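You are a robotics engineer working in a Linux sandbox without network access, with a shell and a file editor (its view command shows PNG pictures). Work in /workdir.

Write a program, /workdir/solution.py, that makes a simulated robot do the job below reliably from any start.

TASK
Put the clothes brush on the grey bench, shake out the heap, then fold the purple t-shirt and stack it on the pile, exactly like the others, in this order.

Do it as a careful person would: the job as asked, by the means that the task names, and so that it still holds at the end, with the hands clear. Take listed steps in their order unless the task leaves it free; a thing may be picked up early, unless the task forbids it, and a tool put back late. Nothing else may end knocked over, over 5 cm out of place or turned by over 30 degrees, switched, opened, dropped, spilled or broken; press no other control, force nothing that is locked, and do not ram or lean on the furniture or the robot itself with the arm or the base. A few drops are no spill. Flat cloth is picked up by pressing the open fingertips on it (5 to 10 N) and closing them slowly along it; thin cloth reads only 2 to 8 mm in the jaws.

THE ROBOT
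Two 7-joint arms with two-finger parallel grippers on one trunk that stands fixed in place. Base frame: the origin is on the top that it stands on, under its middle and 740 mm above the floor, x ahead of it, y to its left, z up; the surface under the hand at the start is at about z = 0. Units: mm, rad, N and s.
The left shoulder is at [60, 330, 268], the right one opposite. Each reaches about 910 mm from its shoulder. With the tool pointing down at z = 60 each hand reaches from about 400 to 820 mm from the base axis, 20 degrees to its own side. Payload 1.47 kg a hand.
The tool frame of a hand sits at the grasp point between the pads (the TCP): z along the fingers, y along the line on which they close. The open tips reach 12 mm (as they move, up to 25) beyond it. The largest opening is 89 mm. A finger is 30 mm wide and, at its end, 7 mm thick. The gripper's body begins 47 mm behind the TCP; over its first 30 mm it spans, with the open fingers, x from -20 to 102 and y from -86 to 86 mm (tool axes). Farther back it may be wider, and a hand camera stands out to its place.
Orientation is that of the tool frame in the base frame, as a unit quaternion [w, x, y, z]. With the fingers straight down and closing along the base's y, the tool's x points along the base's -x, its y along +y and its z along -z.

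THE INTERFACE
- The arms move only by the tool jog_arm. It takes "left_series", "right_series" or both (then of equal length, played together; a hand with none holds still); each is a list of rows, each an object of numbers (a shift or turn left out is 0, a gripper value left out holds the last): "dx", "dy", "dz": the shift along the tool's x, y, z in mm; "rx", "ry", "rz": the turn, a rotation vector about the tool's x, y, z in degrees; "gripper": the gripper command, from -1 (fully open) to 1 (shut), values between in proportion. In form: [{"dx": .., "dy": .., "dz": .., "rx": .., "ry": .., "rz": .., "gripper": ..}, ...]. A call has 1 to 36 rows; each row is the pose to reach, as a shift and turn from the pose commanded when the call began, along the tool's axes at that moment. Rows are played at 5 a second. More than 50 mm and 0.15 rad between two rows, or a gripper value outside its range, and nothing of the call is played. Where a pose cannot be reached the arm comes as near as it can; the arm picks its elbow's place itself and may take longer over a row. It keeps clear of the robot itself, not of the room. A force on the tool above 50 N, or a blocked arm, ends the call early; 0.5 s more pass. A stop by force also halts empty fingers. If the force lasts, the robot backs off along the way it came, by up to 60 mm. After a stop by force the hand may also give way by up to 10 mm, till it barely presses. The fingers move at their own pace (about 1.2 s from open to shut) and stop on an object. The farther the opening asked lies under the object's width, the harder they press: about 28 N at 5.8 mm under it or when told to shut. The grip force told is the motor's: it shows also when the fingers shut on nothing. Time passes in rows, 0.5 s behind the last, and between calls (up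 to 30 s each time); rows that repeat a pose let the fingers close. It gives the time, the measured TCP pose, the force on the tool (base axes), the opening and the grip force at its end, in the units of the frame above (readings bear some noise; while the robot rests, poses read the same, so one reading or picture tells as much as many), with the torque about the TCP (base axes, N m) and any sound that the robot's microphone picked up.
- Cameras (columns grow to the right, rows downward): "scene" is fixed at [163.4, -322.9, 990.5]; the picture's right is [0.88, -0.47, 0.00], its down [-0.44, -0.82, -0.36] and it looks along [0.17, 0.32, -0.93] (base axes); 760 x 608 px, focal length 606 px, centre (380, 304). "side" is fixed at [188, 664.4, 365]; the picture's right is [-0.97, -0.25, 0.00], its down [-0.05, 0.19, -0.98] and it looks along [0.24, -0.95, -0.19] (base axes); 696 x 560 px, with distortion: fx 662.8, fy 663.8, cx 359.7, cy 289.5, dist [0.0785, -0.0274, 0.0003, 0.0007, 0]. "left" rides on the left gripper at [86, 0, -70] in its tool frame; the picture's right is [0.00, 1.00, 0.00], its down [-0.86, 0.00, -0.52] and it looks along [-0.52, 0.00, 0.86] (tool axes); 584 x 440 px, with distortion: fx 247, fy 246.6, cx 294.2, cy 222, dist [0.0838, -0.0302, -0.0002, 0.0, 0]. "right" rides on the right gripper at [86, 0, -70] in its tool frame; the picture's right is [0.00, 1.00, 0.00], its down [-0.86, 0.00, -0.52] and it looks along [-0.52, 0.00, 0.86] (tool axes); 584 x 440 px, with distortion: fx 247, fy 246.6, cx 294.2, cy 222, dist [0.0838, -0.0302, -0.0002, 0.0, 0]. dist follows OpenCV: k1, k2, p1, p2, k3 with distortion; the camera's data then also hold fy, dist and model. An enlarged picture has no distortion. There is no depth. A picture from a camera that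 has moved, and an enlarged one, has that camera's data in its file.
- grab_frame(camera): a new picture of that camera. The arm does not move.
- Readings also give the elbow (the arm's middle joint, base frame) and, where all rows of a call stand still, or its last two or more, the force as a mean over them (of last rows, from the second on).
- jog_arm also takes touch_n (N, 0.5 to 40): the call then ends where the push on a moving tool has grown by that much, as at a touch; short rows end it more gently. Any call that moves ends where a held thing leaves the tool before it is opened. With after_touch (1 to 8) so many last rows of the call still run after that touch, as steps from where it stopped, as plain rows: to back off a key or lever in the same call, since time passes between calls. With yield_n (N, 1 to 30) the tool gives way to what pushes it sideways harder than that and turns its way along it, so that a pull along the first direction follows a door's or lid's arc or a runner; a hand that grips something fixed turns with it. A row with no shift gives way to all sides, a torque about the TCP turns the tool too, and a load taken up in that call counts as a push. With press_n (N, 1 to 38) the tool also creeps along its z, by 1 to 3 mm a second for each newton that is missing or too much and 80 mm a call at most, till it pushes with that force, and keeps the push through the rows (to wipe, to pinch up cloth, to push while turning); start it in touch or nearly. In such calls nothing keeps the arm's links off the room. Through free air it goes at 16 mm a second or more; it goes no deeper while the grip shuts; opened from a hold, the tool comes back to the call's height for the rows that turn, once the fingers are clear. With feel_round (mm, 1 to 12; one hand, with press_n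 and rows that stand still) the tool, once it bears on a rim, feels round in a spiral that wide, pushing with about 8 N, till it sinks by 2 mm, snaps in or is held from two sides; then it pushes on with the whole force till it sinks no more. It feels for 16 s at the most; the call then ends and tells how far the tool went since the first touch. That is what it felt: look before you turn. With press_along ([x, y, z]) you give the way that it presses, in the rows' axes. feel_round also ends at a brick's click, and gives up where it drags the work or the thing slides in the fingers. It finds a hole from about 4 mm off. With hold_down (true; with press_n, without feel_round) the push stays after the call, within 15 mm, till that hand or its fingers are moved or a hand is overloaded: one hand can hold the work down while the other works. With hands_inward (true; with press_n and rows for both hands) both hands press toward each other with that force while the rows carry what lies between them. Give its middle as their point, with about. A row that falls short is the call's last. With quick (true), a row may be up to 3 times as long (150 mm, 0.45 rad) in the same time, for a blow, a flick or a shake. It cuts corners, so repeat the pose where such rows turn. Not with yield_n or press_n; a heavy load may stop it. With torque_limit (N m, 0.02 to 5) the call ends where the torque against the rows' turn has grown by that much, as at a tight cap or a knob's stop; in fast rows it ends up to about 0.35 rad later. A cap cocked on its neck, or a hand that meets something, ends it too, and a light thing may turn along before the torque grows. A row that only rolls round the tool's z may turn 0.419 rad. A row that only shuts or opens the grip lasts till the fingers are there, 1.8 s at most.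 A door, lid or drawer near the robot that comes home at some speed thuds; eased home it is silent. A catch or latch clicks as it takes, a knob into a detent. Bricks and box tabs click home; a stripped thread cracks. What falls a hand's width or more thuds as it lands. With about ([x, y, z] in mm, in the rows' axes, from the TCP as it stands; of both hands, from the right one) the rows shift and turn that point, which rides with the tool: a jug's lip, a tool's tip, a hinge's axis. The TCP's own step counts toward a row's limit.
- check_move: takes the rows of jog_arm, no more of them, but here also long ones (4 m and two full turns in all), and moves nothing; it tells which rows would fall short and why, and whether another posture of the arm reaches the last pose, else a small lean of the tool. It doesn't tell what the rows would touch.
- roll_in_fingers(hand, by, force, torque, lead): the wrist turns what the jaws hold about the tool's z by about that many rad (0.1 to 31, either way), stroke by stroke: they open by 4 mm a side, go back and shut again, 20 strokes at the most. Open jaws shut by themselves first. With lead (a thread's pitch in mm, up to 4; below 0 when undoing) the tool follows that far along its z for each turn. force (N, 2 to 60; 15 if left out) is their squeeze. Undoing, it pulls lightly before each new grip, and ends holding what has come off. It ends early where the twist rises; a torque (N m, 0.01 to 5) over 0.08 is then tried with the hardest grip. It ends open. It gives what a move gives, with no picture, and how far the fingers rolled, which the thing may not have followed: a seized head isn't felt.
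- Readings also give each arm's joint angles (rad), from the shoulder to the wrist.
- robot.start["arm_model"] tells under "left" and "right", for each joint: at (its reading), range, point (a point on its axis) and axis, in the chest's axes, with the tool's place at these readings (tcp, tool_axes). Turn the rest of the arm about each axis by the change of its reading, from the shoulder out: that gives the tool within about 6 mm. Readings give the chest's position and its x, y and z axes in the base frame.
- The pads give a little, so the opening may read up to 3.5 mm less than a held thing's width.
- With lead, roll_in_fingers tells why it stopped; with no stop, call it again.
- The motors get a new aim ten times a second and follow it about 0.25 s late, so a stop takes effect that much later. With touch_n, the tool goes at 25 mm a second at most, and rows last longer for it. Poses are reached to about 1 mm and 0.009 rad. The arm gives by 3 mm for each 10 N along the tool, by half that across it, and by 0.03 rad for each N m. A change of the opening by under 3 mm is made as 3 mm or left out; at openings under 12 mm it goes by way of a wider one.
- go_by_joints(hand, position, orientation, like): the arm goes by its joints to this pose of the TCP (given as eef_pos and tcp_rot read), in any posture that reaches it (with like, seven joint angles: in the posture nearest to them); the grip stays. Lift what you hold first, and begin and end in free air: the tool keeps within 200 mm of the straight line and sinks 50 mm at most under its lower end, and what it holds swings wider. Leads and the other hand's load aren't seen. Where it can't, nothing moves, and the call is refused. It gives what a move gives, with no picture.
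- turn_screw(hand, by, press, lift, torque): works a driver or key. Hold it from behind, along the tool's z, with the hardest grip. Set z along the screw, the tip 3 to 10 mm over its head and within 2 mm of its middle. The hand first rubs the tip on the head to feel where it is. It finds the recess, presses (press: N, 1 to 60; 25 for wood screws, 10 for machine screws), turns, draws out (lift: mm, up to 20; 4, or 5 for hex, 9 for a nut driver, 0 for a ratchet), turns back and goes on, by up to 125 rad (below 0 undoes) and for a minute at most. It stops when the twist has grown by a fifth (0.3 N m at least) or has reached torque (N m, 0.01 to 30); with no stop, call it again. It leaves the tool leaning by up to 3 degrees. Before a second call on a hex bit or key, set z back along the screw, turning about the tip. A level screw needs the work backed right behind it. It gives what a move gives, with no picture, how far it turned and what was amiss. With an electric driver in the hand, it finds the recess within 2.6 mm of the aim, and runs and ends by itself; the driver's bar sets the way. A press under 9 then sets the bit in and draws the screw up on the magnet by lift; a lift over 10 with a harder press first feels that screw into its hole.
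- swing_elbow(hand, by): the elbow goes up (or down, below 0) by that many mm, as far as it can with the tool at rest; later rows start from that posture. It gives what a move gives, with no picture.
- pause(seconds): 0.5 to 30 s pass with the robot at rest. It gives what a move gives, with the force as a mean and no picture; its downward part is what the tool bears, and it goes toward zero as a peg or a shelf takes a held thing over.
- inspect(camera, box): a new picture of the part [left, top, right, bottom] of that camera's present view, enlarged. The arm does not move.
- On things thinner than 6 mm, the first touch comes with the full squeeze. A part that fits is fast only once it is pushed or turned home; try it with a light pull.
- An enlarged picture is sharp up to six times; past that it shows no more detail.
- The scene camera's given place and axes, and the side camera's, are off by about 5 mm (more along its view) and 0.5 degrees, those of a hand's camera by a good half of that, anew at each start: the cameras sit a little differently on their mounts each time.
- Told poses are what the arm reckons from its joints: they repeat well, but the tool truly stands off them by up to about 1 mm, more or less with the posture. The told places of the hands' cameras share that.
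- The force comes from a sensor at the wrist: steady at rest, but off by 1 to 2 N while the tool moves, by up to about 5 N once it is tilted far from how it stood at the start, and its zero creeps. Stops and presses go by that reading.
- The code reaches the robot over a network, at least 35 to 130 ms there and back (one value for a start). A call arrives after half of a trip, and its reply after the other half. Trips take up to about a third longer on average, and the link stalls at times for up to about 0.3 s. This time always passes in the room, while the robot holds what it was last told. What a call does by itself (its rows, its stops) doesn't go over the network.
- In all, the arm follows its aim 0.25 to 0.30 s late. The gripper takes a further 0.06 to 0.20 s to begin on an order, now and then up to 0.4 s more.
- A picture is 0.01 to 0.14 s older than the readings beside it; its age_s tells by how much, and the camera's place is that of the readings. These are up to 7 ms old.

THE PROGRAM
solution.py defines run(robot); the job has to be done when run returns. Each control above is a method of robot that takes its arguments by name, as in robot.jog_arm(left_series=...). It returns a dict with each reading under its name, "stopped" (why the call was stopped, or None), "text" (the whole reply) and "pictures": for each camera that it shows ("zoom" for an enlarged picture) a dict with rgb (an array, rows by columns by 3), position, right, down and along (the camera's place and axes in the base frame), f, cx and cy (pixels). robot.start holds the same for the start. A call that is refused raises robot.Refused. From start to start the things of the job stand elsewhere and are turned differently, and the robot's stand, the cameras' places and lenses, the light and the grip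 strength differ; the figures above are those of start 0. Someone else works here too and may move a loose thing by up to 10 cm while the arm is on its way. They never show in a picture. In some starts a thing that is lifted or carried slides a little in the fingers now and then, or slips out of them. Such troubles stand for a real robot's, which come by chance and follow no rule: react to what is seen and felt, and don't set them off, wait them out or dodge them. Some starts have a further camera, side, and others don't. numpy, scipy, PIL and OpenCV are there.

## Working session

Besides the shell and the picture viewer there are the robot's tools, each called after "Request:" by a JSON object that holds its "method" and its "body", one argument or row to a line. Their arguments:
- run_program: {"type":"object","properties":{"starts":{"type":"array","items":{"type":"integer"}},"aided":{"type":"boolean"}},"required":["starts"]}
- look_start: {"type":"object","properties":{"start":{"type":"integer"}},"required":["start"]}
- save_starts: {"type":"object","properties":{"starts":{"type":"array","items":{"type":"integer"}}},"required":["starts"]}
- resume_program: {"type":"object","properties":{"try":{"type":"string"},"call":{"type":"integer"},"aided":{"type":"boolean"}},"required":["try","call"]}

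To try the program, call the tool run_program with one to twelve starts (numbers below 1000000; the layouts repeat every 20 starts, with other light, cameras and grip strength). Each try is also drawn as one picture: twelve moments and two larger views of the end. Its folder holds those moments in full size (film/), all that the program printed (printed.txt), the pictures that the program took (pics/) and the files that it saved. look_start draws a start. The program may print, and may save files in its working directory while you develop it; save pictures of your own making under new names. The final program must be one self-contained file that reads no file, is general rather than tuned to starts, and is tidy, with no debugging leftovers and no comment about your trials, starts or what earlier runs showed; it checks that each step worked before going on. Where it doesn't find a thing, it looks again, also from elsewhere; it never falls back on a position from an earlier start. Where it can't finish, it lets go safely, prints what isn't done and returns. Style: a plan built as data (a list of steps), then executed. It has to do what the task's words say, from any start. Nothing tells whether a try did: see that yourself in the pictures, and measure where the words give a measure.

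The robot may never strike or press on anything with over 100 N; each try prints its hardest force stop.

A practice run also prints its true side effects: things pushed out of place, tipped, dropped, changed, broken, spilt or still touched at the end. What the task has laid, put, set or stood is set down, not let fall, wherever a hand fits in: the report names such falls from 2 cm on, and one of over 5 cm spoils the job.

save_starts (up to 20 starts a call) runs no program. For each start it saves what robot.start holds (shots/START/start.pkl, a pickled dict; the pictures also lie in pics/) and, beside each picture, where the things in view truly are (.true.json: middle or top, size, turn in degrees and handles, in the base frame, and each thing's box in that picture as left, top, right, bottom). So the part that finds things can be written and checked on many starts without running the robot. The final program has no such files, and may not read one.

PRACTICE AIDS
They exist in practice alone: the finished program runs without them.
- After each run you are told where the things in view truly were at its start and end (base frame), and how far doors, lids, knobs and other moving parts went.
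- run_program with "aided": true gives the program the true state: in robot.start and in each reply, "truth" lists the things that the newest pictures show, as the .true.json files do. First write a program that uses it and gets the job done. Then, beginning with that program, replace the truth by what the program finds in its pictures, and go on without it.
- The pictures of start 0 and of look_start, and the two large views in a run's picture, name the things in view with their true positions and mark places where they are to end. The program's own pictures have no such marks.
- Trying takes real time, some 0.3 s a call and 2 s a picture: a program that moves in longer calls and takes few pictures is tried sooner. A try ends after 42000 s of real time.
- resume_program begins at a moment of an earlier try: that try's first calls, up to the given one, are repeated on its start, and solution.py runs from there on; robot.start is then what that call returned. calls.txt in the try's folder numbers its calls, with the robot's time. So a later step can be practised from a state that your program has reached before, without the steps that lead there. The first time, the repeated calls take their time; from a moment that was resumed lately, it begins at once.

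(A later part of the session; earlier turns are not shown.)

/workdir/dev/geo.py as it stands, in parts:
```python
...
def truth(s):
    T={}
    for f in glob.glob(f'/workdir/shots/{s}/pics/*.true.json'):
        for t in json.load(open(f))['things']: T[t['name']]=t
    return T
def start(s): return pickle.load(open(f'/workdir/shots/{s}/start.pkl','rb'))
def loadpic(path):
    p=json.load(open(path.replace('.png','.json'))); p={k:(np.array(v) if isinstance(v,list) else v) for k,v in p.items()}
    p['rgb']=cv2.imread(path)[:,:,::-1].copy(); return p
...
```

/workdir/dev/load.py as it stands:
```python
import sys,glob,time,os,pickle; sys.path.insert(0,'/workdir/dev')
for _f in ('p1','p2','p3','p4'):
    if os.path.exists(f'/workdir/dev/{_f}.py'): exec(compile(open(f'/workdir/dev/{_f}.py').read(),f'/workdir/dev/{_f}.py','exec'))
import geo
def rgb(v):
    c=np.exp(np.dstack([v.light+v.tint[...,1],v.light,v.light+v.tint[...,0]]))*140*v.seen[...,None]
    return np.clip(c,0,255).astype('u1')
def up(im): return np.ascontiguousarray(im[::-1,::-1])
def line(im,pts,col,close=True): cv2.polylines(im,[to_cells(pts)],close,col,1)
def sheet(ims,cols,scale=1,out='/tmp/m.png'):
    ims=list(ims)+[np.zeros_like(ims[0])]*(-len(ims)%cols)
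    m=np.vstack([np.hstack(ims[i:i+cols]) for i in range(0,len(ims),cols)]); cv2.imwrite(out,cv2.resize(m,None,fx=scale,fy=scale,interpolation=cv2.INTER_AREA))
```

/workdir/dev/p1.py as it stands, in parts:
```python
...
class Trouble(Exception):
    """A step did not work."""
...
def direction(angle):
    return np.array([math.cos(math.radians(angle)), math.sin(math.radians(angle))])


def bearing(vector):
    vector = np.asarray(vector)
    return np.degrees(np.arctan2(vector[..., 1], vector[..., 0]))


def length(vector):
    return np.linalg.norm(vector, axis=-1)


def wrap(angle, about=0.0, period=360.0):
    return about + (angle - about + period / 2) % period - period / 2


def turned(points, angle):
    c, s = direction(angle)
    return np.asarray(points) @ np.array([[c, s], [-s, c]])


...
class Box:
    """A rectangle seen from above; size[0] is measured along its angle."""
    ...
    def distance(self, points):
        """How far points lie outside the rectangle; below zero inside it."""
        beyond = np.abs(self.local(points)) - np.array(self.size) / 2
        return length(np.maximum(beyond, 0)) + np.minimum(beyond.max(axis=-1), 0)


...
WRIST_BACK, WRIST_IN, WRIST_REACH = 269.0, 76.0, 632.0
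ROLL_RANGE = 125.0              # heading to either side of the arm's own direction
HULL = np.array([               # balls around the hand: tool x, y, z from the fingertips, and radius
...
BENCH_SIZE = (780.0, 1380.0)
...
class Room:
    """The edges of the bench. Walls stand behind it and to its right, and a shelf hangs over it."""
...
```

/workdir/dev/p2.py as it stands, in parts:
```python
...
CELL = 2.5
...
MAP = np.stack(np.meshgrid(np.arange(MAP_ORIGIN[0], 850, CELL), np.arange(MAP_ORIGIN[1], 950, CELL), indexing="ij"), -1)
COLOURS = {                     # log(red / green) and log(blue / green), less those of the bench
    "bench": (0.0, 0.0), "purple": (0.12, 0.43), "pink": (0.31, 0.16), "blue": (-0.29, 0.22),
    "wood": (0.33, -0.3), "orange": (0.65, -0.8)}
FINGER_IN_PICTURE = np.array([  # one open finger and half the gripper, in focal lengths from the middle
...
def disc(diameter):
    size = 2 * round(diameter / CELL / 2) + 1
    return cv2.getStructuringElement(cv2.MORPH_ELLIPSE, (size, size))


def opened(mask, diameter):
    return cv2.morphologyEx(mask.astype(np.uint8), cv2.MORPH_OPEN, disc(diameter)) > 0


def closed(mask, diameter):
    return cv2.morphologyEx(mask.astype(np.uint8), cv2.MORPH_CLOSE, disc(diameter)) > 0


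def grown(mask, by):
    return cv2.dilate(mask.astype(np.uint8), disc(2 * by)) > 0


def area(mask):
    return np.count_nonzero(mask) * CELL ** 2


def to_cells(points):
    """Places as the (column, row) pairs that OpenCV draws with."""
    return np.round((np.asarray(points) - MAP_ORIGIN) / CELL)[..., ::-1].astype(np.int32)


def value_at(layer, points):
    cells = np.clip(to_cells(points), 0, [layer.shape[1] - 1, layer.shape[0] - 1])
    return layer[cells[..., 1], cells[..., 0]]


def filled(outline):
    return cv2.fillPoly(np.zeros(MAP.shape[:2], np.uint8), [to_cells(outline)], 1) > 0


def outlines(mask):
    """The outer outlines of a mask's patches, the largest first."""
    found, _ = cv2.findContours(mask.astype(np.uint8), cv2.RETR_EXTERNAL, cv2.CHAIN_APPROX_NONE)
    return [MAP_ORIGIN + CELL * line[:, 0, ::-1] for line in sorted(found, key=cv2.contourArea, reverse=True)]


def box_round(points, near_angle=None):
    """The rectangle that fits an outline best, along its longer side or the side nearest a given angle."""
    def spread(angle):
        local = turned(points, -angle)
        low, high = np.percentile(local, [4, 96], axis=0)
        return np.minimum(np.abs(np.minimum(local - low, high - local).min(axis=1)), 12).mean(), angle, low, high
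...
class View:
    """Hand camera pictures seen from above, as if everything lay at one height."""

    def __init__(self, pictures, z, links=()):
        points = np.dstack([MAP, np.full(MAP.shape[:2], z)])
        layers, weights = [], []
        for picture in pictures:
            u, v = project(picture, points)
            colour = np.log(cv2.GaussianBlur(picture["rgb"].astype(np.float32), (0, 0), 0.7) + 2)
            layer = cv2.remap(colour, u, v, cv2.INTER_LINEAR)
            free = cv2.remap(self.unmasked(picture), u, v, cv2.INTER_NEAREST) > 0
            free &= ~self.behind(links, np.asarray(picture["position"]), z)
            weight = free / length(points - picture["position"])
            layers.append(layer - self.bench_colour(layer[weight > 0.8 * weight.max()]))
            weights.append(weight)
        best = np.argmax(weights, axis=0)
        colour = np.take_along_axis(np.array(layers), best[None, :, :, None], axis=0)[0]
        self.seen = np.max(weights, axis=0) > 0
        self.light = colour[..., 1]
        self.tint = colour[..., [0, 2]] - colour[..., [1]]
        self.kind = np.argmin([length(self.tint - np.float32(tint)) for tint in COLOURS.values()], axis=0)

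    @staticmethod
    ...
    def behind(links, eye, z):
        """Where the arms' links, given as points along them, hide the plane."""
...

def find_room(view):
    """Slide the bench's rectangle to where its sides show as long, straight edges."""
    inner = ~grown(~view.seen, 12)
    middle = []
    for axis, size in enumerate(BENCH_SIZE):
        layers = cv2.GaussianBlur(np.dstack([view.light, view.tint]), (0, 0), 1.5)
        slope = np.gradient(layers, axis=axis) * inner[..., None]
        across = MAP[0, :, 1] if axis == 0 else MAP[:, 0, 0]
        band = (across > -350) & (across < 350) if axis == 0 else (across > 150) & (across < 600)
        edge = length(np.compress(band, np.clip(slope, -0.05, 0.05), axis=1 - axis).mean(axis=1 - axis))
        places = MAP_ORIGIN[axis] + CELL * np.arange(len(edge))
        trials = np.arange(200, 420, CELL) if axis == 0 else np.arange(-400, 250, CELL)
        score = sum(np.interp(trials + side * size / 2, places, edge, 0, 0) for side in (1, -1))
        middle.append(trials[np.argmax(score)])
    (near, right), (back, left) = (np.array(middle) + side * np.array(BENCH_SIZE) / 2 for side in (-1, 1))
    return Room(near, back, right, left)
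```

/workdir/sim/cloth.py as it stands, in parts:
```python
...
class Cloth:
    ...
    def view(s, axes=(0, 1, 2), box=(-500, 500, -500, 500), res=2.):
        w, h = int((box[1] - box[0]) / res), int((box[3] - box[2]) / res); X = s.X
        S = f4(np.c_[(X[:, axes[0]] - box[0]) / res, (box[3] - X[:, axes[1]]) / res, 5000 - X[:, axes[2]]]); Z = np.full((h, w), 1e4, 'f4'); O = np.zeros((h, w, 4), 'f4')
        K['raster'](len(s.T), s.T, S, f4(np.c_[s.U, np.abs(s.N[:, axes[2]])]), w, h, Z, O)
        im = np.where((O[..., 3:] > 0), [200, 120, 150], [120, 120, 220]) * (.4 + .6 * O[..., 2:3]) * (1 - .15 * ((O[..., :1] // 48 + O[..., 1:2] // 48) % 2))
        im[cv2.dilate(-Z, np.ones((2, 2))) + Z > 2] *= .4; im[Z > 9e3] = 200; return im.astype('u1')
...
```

View /tmp/m.png

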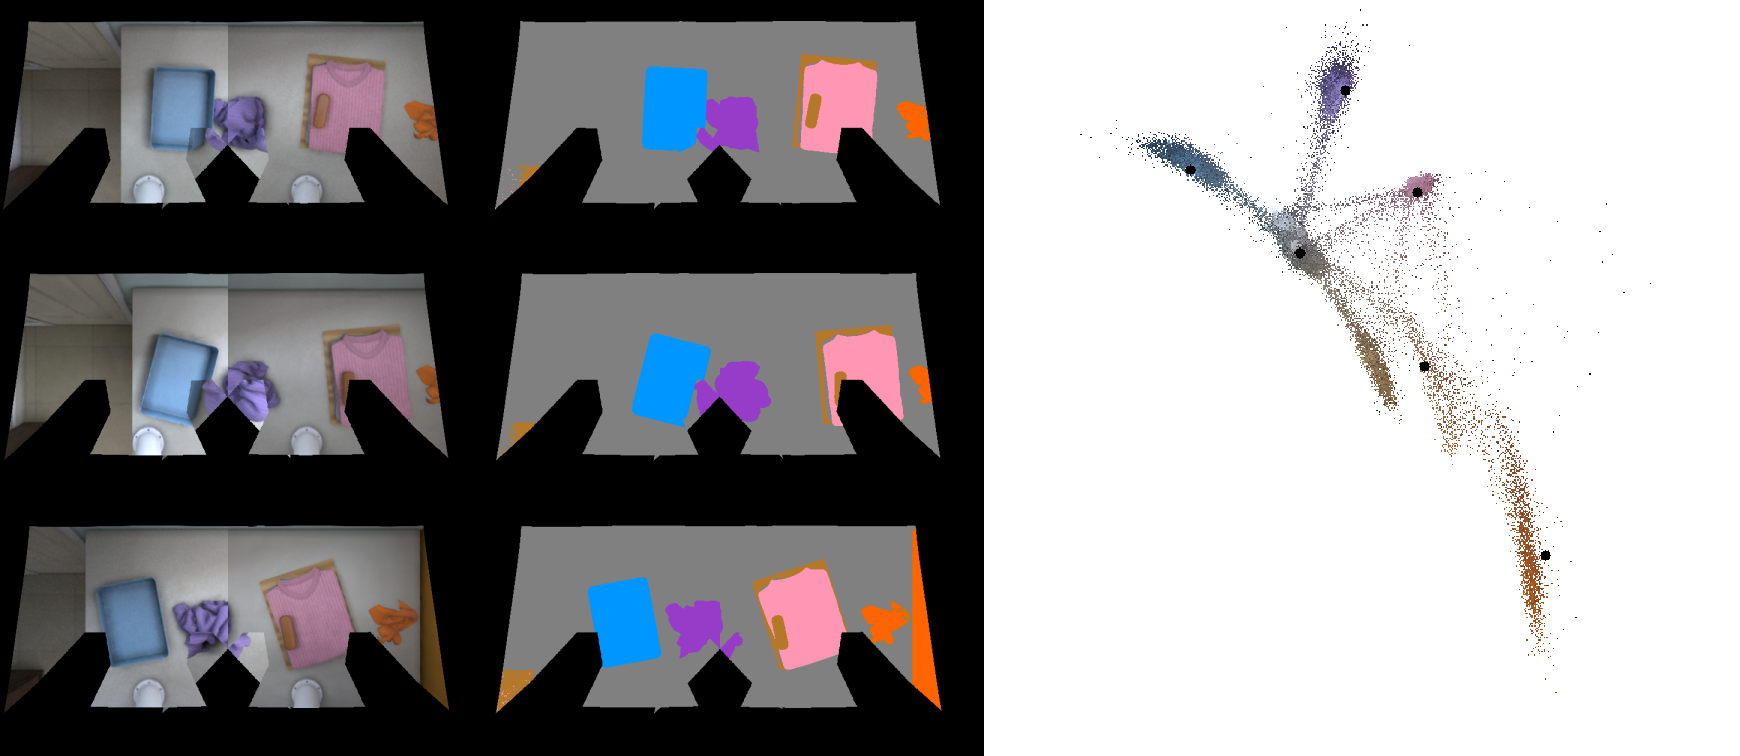

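```bash
cd /workdir; cat > /tmp/t1.py <<'E'
exec(open('/workdir/dev/load.py').read())
np.set_printoptions(linewidth=200)
for d in sorted(glob.glob('/workdir/runs/009_start*')):
    s=int(d.split('start')[1]); f=sorted(glob.glob(d+'/pics/00[1-9]_left.png'))[:1]+sorted(glob.glob(d+'/pics/00[1-9]_right.png'))[:1]
    v=View([geo.loadpic(x) for x in f],0); T=geo.truth(s); cx,cy=T['grey bench']['top'][:2]
    b=(abs(MAP[0,:,1]-cy)<500); p=(v.light*v.seen)[:,b].sum(1)/np.maximum(v.seen[:,b].sum(1),1)
    print(s,cx,(np.interp(cx+390+np.arange(-40,50,5),MAP[:,0,0],p)*100).astype(int), MAP[:,0,0][v.seen[:,b].mean(1)>.3].max())
E
python3 /tmp/t1.py
```

```text
1 345.0 [ -12  -13  -14  -18  -22  -26  -30  -33  -40  -56  -54  -35  -26 -104    0    0    0    0] 757.5
12 295.0 [-16 -17 -19 -22 -26 -30 -33 -38 -47 -60 -50 -40 -32 -26 -24 -23 -23 -23] 760.0
13 345.0 [-10 -10 -12 -16 -19 -24 -27 -31 -37 -56 -53 -34 -27   0   0   0   0   0] 757.5
16 295.0 [ -7  -7  -9 -10 -15 -21 -24 -28 -33 -47 -54 -35 -20 -16 -15 -14 -14 -13] 757.5
17 345.0 [ -13  -14  -15  -16  -17  -22  -26  -30  -33  -38  -49  -64  -48 -239    0    0    0    0] 757.5
5 295.0 [ -7  -8  -9 -10 -13 -17 -22 -25 -29 -35 -50 -55 -38 -24 -19 -18 -18 -18] 760.0
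7 245.0 [-11 -12 -13 -15 -20 -24 -28 -31 -37 -55 -55 -40 -28 -23 -21 -20 -20 -19] 757.5
8 345.0 [ -18  -19  -20  -21  -24  -29  -34  -37  -41  -47  -64  -66  -49 -129    0    0    0    0] 757.5
```

```bash
cd /workdir; python3 - <<'E'
s=open('dev/p2.py').read()
s=s[:s.index('def find_room')]
s=s.replace('''    "bench": (0.0, 0.0), "purple": (0.12, 0.43), "pink": (0.31, 0.16), "blue": (-0.29, 0.22),
    "wood": (0.33, -0.3), "orange": (0.65, -0.8)}''','''    "bench": (0.01, -0.01), "shirt": (0.12, 0.54), "pile": (0.39, 0.22), "tray": (-0.38, 0.29),
    "board": (0.24, -0.39), "brush": (0.42, -0.44), "rag": (0.75, -1.05)}''')
s=s.replace('''    def __init__(self, pictures, z, links=()):''','''    def __init__(self, pictures, z):''')
s=s.replace('self.behind(links, np','self.behind(picture.get("links", ()), np')
s=s.replace('''        self.kind = np.argmin([length(self.tint - np.float32(tint)) for tint in COLOURS.values()], axis=0)
''','''        self.kind = np.argmin([self.unlike(np.float32(tint)) for tint in COLOURS.values()], axis=0)

    def unlike(self, tint):
        """The distance from a colour, which a camera may show somewhat paler or stronger."""
        strength = np.clip(self.tint @ tint / (tint @ tint), 0.8, 1.25)
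        return length(self.tint - strength[..., None] * tint)
''')
s+='''def find_room(view):
    """The bench ends in a dark seam at the back wall, and in a change of colour at either side."""
    x, y = MAP[:, 0, 0], MAP[0, :, 1]
    ahead = np.abs(y) < 330
    rows = np.nonzero((x > 560) & (view.seen[:, ahead].mean(axis=1) > 0.7))[0]
    back = x[rows[np.argmin([np.median(view.light[row, ahead & view.seen[row]]) for row in rows])]] - 10
    band = (x > back - 260) & (x < back - 40)
    layers = cv2.GaussianBlur(np.dstack([view.light, view.tint]), (0, 0), 1.5)
    slope = (np.gradient(layers, axis=1) * ~grown(~view.seen, 12)[..., None])[band].mean(axis=0)
    edge = length(slope) * (np.abs(y - 20) > 250)
    trials = np.arange(-400, 250, CELL)
    score = sum(np.interp(trials + side * BENCH_SIZE[1] / 2, y, edge, 0, 0) for side in (1, -1))
    middle = trials[np.argmax(score)]
    return Room(back - BENCH_SIZE[0], back, middle - BENCH_SIZE[1] / 2, middle + BENCH_SIZE[1] / 2)


def find_box(view, room, colour, size, tolerance):
    """The patch of a colour whose rectangle is most like the given size, or None."""
    mask = opened(closed(view.mask(colour, room), 8), min(28, size[1] / 2))
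    boxes = []
    for line in outlines(mask)[:4]:
        if len(line) * CELL > size[0]:
            boxes.append(box_round(line[~value_at(grown(~view.seen, 6), line)] if len(line) > 200 else line))
    best = min(boxes, key=lambda box: np.abs(np.subtract(box.size, size)).max(), default=None)
    return best if best and np.abs(np.subtract(best.size, size)).max() < tolerance else None
'''
open('dev/p2.py','w').write(s)
E
cat > /tmp/t1.py <<'E'
exec(open('/workdir/dev/load.py').read())
for d in sorted(glob.glob('/workdir/runs/00[69]_start*')):
    s=int(d.split('start')[1]); f=sorted(glob.glob(d+'/pics/00[1-9]_left.png'))[:1]+sorted(glob.glob(d+'/pics/00[1-9]_right.png'))[:1]
    v=View([geo.loadpic(x) for x in f],0); r=find_room(v); T=geo.truth(s); cx,cy=T['grey bench']['top'][:2]
    print(d[-11:],round(r.back-cx-390),round(r.left-cy-690),end=' | ')
    if '009' in d and s!=16:
        P=[geo.loadpic(d+'/pics/008_right.png')]; L=[geo.loadpic(d+'/pics/007_left.png')]; print()
        for pic,z,c,size,n,o in ((P,42,'pile',(360,282),'folded pink t-shirt',90),(P,70,'brush',(126,42),'clothes brush',0),(L,48,'tray',(310,230),'laundry tray',0)):
            t=time.time(); b=find_box(View(pic,z),r,c,size,40)
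            print('   ',c,b and ((b.middle-T[n]['centre'][:2]).round(1),np.round(b.size),round(wrap(b.angle-o-T[n]['yaw'],0,180),1)),end='')
        print()
import pickle
print(pickle.load(open('/workdir/shots/0/start.pkl','rb'))['arm_model']['left']['range'])
E
python3 /tmp/t1.py
```

```text
/006_start0 -8 3 | /006_start1 -5 8 | 006_start10 -2 8 | 006_start13 -10 -7 | 006_start14 5 10 | 006_start15 0 0 | 006_start17 -8 10 | 006_start18 0 6 | /006_start2 -10 8 | /006_start3 2 10 | /006_start6 -5 8 | /006_start7 -2 8 | /009_start1 -2 8 | 
    pile (array([-8.8,  0.6]), array([338., 273.]), np.float64(-0.5))    brush None    tray (array([-2.7, -3.2]), array([310., 232.]), np.float64(0.0))
009_start12 0 10 | 
    pile (array([-9.2, -1.8]), array([336., 271.]), np.float64(-0.5))    brush (array([-10.9,  -4. ]), array([102.,  40.]), np.float64(1.0))    tray (array([2.2, 0.5]), array([314., 233.]), np.float64(-0.5))
009_start13 -2 -10 | 
    pile (array([-7.8, -2.9]), array([337., 273.]), np.float64(-0.5))    brush (array([-9.2, -4. ]), array([103.,  42.]), np.float64(-0.5))    tray (array([-3.1, -1.2]), array([308., 229.]), np.float64(-0.5))
009_start16 -2 -10 | 009_start17 5 10 | 
    pile (array([-4.3,  4. ]), array([345., 279.]), np.float64(-1.0))    brush None    tray (array([2.2, 0.7]), array([310., 229.]), np.float64(0.5))
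/009_start5 2 -10 | 
    pile (array([-6.4, -1.2]), array([339., 275.]), np.float64(-0.5))    brush (array([-0.2, -0.9]), array([121.,  42.]), np.float64(-0.5))    tray (array([-0.3,  4. ]), array([315., 234.]), np.float64(-0.5))
/009_start7 -2 10 | 
    pile (array([-9.6,  1. ]), array([339., 274.]), np.float64(-0.5))    brush None    tray (array([1. , 0.5]), array([309., 230.]), np.float64(0.5))
/009_start8 2 -12 | 
    pile (array([-5.3, -0.4]), array([343., 277.]), np.float64(-0.5))    brush (array([ 0.8, -0.2]), array([121.,  43.]), np.float64(-0.5))    tray (array([1.5, 0.9]), array([310., 231.]), np.float64(-0.5))
[[-3.05433, 3.05433], [-2.02458, 2.05949], [-3.05433, 3.05433], [-0.05236, 3.15905], [-3.05433, 3.05433], [-1.65806, 3.10669], [-3.05433, 3.05433]]
```

```bash
cd /workdir; cat > /tmp/t1.py <<'E'
exec(open('/workdir/dev/load.py').read())
ims=[];pal=np.array([(128,128,128),(200,60,150),(180,150,255),(255,150,0),(40,120,180),(0,255,0),(0,100,255)],'u1')
for s in (1,12,13,17,5,7,8):
    v=View([geo.loadpic(f'/workdir/runs/009_start{s}/pics/008_right.png')],70); T=geo.truth(s); b=T['clothes brush']; c=to_cells(b['centre'][:2]); sl=np.s_[c[1]-45:c[1]+45,c[0]-30:c[0]+30]
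    ims.append(np.vstack([up(rgb(v)[sl]),up(pal[v.kind][sl])])); print(s,[value_at(v.tint,b['centre'][:2]+k*direction(b['yaw'])).round(2).tolist() for k in (-50,0,50)])
sheet(ims,7,3)
E
python3 /tmp/t1.py | sed 's/0000[0-9]*//g;s/9999[0-9]*//g'
```

```text
1 [[0.37, -0.37], [0.3, -0.2], [0.27, -0.15]]
12 [[0.40, -0.44], [0.34, -0.3], [0.28, -0.2]]
13 [[0.38, -0.44], [0.36, -0.28], [0.28, -0.18]]
17 [[0.34, -0.36], [0.31, -0.21], [0.3, -0.20]]
5 [[0.37, -0.43], [0.34, -0.3], [0.28, -0.2]]
7 [[0.34, -0.31], [0.28, -0.18], [0.28, -0.18]]
8 [[0.4, -0.46], [0.36, -0.31], [0.31, -0.20]]
```

View /tmp/m.png

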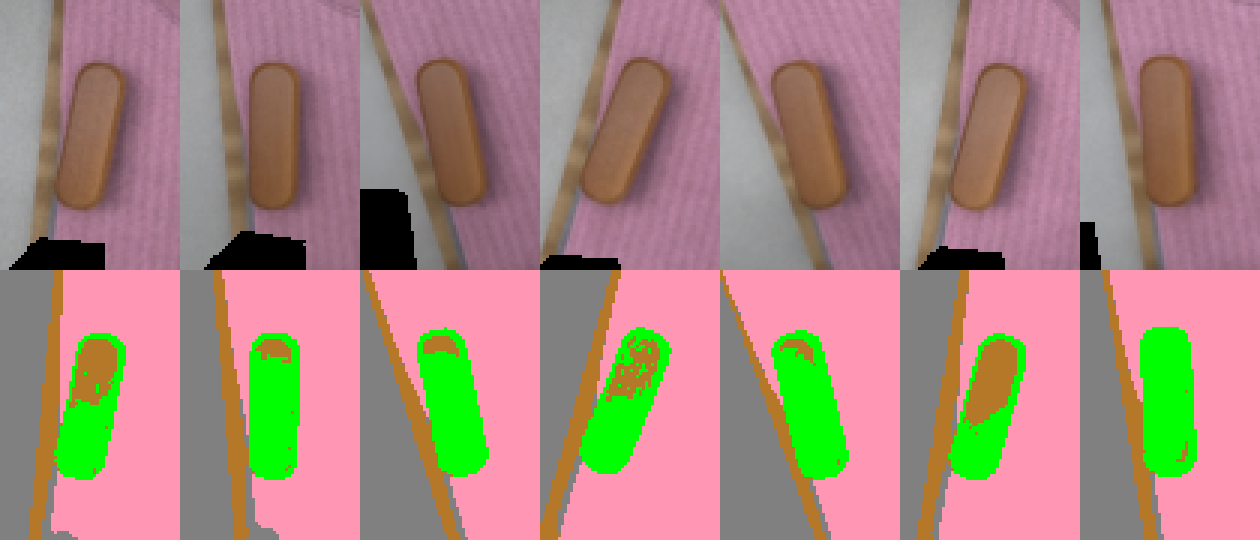

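```bash
cd /workdir; sed -i 's/"brush": (0.42, -0.44)/"brush": (0.36, -0.32)/; s/(tint @ tint), 0.8, 1.25)/(tint @ tint), 0.8, 1.3)/' dev/p2.py; sed -i 's/^ROLL_RANGE = 125.0 /ROLL_RANGE = 140.0 /' dev/p1.py
cat > dev/p3.py <<'E'


# ---------------------------------------------------------------- the shirt
# Places on the shirt are (down from the back of the neck, out from its middle line).

HALF_PATTERN = np.array([(-5, 0), (-17, 72), (2, 90), (44, 203), (154, 367), (276, 285), (255, 243), (652, 240)], float)
PATTERN = np.vstack([HALF_PATTERN, HALF_PATTERN[:0:-1] * [1, -1]])
LANDMARKS = {                   # where to pinch, the way into the cloth there, and how far off a hold may be
    "hem": ((623, 211), -135, 85), "shoulder": ((66, 190), -22, 85), "sleeve": ((170, 332), -78, 110)}
FOLD_ENDS = np.array([(46.0, 140.0), (626.0, 140.0)])       # a side fold's ends: shoulder and hem
PRINT = Box(np.array([208.0, 0.0]), (120.0, 220.0), 0.0)
STEP = 8.0                      # between the points of an outline


def along_outline(line, smooth=0.0):
    """Even points along a closed line, and their outward normals."""
    ring = np.vstack([line, line[:1]])
    run = np.concatenate([[0], np.cumsum(length(np.diff(ring, axis=0)))])
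    marks = np.arange(0, run[-1], STEP)

    def at(shift):
        return np.column_stack([np.interp(marks + shift, run, axis, period=run[-1]) for axis in ring.T])
    tangent = at(5 + smooth) - at(-5 - smooth)
    winding = np.sign(cv2.contourArea(line.astype(np.float32), True))
    return at(0), turned(tangent / np.maximum(length(tangent), 1e-6)[:, None], -90 * winding)


def depth_map(mask):
    """The distance from a mask's edge: above zero inside it, below zero outside."""
    inside, outside = (cv2.distanceTransform(part.astype(np.uint8), cv2.DIST_L2, 5) for part in (mask, ~mask))
    return CELL * (inside - outside)


SEAM, SEAM_NORMALS = along_outline(PATTERN)
PATTERN_DEPTH = depth_map(filled(PATTERN))
FABRIC = MAP[::8, ::8][PATTERN_DEPTH[::8, ::8] > 0]
FABRIC_CELL = (8 * CELL) ** 2


@dataclass
class Placement:
    """Where the flat pattern lies; sign is -1 for a part that lies turned over."""
    origin: np.ndarray
    angle: float
    sign: int = 1

    def turn(self, vectors):
        return turned(np.asarray(vectors) * [1, self.sign], self.angle)

    def place(self, points):
        return self.origin + self.turn(points)

    def on_shirt(self, places):
        return turned(np.asarray(places) - self.origin, -self.angle) * [1, self.sign]


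@dataclass
class Hold:
    """How the shirt was last laid: the ends of the held line, as it would lie with no slack."""
    ends: np.ndarray
    trail: np.ndarray           # from that line toward the rest of the shirt
    slack: float                # how far short of that line the hands let go

    def depth(self, places):
        return (np.asarray(places) - self.ends[0]) @ self.trail

    def mirrored(self, places):
        return places - 2 * self.depth(places)[..., None] * self.trail

    def flap(self, main):
        """The placement of what hung on the other side of the line."""
        return Placement(self.mirrored(main.origin), 2 * bearing(self.trail) + 180 - main.angle, -main.sign)


class Shirt:
    """The shirt as a view shows it."""

    def __init__(self, view, room):
        lines = outlines(closed(opened(view.mask("shirt", room), 6), 12))
        if not lines or area(filled(lines[0])) < 6000:
            raise Trouble("the purple t-shirt is not in sight")
        self.view = view
        self.mask = filled(lines[0])
        self.depth = depth_map(self.mask)
        self.points = MAP[::2, ::2][self.mask[::2, ::2]]
        edge, normals = along_outline(lines[0], smooth=4)
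        true_edge = ~value_at(grown(~view.seen, 10), edge)
        self.hidden = STEP * np.count_nonzero(~true_edge)
        self.edge, self.normals = edge[true_edge], normals[true_edge]
        self.tree = cKDTree(np.hstack([self.edge, 25 * self.normals]))

    def tip(self, toward):
        """The farthest point in a direction, the way into the cloth from there, and the area around it."""
        reach = self.points @ toward
        tip = self.points[reach > reach.max() - 4].mean(axis=0)
        near = self.points[length(self.points - tip) < 60]
        return tip, bearing(near.mean(axis=0) - tip), len(near) * (2 * CELL) ** 2

    def inside(self, place, depth):
        """The point nearest to a place that lies so deep within the outline."""
        deep = self.points[value_at(self.depth, self.points) >= min(depth, self.depth.max() - 5)]
        return deep[np.argmin(length(deep - place))]

    def printed(self):
        """The places of the dark print, which is on the front."""
        light = cv2.GaussianBlur(self.view.light, (0, 0), 1.0)
        around = cv2.morphologyEx(np.where(self.mask, light, -9).astype(np.float32), cv2.MORPH_CLOSE, disc(70))
        dark = (around - light > 0.35) & (self.view.tint[..., 1] < 0.8 * np.median(self.view.tint[self.mask, 1]))
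        return MAP[opened(dark & (self.depth > 5) & self.view.seen, 18)]

    def gaps(self, placement):
        """How far each point of the pattern's edge is from a like piece of outline, and from which."""
        return self.tree.query(np.hstack([placement.place(SEAM), 25 * placement.turn(SEAM_NORMALS)]))

    def settle(self, placement, weights, scales=(30, 22, 16, 12, 10, 10)):
        """Draw the weighted part of the pattern's edge onto the outline."""
        for scale in scales:
            gap, index = self.gaps(placement)
            weight = weights * np.exp(-(gap / scale) ** 2 / 2)
            points, normals = placement.place(SEAM), self.normals[index]
            centre = np.average(points, axis=0, weights=weights + 1e-9)
            slopes = np.column_stack([normals, (turned(points - centre, 90) * normals).sum(axis=1) / 200])
            errors = ((self.edge[index] - points) * normals).sum(axis=1)
            shift = np.linalg.solve((slopes.T * weight) @ slopes + np.eye(3), (slopes.T * weight) @ errors)
            angle = math.degrees(shift[2] / 200)
            placement = Placement(centre + shift[:2] + turned(placement.origin - centre, angle),
                                  placement.angle + angle, placement.sign)
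        return placement

    def guesses(self, count=48):
        """Placements for which many pieces of the outline vote."""
        found = []
        for angle in range(0, 360, 4):
            outer, inner = np.nonzero(self.normals @ turned(SEAM_NORMALS, angle).T > 0.96)
            origins = self.edge[outer] - turned(SEAM, angle)[inner]
            votes, xs, ys = np.histogram2d(*origins.T, bins=[np.arange(-400, 1200, 12), np.arange(-1200, 1400, 12)])
            votes = cv2.GaussianBlur(votes, (0, 0), 1.0)
            rows, columns = np.nonzero(votes == cv2.dilate(votes, np.ones((7, 7))))
            for peak in np.argsort(-votes[rows, columns])[:4]:
                found.append((votes[rows[peak], columns[peak]], Placement(np.array([xs[rows[peak]], ys[columns[peak]]]) + 6.0, angle)))
        chosen = []
        for _, guess in sorted(found, key=lambda item: -item[0]):
            if len(chosen) < count and all(length(guess.place(FOLD_ENDS) - other.place(FOLD_ENDS)).max() > 60 for other in chosen):
                chosen.append(guess)
        return chosen


class Fit:
    """The pattern, folded along the line by which it was held, laid over the shirt's outline."""

    def __init__(self, shirt, hold, guess):
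        self.shirt, self.hold = shirt, hold
        self.main = shirt.settle(guess, self.flat(guess))
        self.flap = shirt.settle(hold.flap(self.main), self.flat(hold.flap(self.main)), scales=(25, 18, 12, 10))
        self.held = self.main.on_shirt(hold.ends)
        matched = np.zeros(len(shirt.edge))
        missing, covered = 0.0, np.zeros(len(shirt.points[::16]), bool)
        for part in (self.main, self.flap):
            gap, index = shirt.gaps(part)
            np.maximum.at(matched, index, self.flat(part) * np.exp(-(gap / 9) ** 2 / 2))
            fabric = part.place(FABRIC)
            fabric = fabric[(hold.depth(fabric) > hold.slack + 30) & value_at(shirt.view.seen, fabric)]
            missing += np.clip(-value_at(shirt.depth, fabric) / 25, 0, 1).sum() * FABRIC_CELL
            covered |= value_at(PATTERN_DEPTH, part.on_shirt(shirt.points[::16])) > -12
        extra = np.count_nonzero(~covered & (hold.depth(shirt.points[::16]) > 2 * hold.slack + 30)) * FABRIC_CELL
        inset = value_at(PATTERN_DEPTH, self.held)
        astray = np.maximum(np.abs(inset - 20) - 35, 0).sum()
        self.score = STEP * matched.sum() - (missing + extra) / 80 - 3 * astray

    @classmethod
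    def best(cls, shirt, hold):
        return max((cls(shirt, hold, guess) for guess in shirt.guesses()), key=lambda fit: fit.score)

    def flat(self, part):
        """Which points of the pattern's edge lie clear of the held line in this part."""
        return (self.hold.depth(part.place(SEAM)) > self.hold.slack + 15).astype(float)

    def locate(self, point, spread=130):
        """The placement around a point of the shirt, if the outline bears it out there."""
        part = self.main if self.hold.depth(self.main.place(point)) > 0 else self.flap
        away = length(SEAM - point)
        local = self.shirt.settle(part, self.flat(part) * np.exp(-(away / spread) ** 2 / 2))
        borne_out = np.mean(self.shirt.gaps(local)[0][away < 80] < 15) > 0.55
        return local if borne_out and value_at(self.shirt.depth, local.place(point)) > 10 else None

    def spots(self):
        """The landmarks that can be pinched: (name, side) -> place, way into the cloth, and doubt."""
        spots = {}
        for (name, (point, inward, tolerance)), side in itertools.product(LANDMARKS.items(), (1, -1)):
            point = np.multiply(point, [1, side])
            off = length(self.held - point)
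            if off.min() < tolerance:
                end = self.hold.ends[np.argmin(off)] + self.hold.slack * self.hold.trail
                place = self.shirt.inside(end, 16)
                near = self.shirt.points[length(self.shirt.points - place) < 70]
                spots[name, side] = place, bearing(near.mean(axis=0) - place), off.min() / 100
            elif local := self.locate(point):
                other = self.flap if local.sign == self.main.sign else self.main
                overlap = value_at(PATTERN_DEPTH, other.on_shirt(local.place(point))) > -10
                spots[name, side] = local.place(point), bearing(local.turn(direction(inward * side))), 1.0 * overlap
        return spots

    def free_side(self):
        """The side of the shirt away from the held line, if that line runs down the other side."""
        side = -np.sign(self.held[:, 1].mean())
        lengthwise = abs(self.hold.trail @ direction(self.main.angle)) < 0.4
        return side if lengthwise and -side * self.held[:, 1].mean() > 90 else None

    def fold_ends(self):
        """The shoulder and hem ends of the free side's fold line, if the shirt lies spread."""
        if not self.free_side():
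            return None
        points = FOLD_ENDS * [1, self.free_side()]
        parts = [self.locate(point, spread=170) for point in points]
        if not all(parts):
            return None
        ends = np.array([part.place(point) for part, point in zip(parts, points)])
        return ends if -45 < length(ends[1] - ends[0]) - length(points[1] - points[0]) < 30 else None

    def face_up(self):
        return np.count_nonzero(PRINT.distance(self.main.on_shirt(self.shirt.printed())) < 20) * CELL ** 2 > 450
E
cat > /tmp/t2.py <<'E'
exec(open('/workdir/dev/load.py').read())
ims=[]
for s,names,cx,cy in ((3,['118_left','119_right'],295,-153),(6,['093_scene'],295,-153),(7,['097_scene'],245,-203),(18,['094_scene'],295,-203),(6,['099_right'],295,-153)):
    P=[geo.loadpic(f'/workdir/runs/006_start{s}/pics/{n}.png') for n in names]
    if 'scene' in names[0]: View.unmasked=staticmethod(lambda p:np.ones(p['rgb'].shape[:2],np.uint8))
    v=View(P,4); sh=Shirt(v,Room(cx-390,cx+390,cy-690,cy+690)); im=rgb(v); pr=sh.printed()
    for p in to_cells(sh.edge): cv2.circle(im,p.tolist(),1,(0,255,255),-1)
    for p in to_cells(pr): im[p[1],p[0]]=(0,0,255)
    print(s,len(pr)*6.25, np.median(v.tint[sh.mask],axis=0))
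    ims.append(up(im[100:400,320:720]))
sheet(ims,3,1.2)
E
python3 /tmp/t2.py
```

```text
3 0.0 [0.13537788 0.41008377]
6 2943.75 [0.13279581 0.4019184 ]
7 637.5 [0.13796759 0.41678047]
18 0.0 [0.14606237 0.42281628]
6 0.0 [0.12610173 0.41769004]
```

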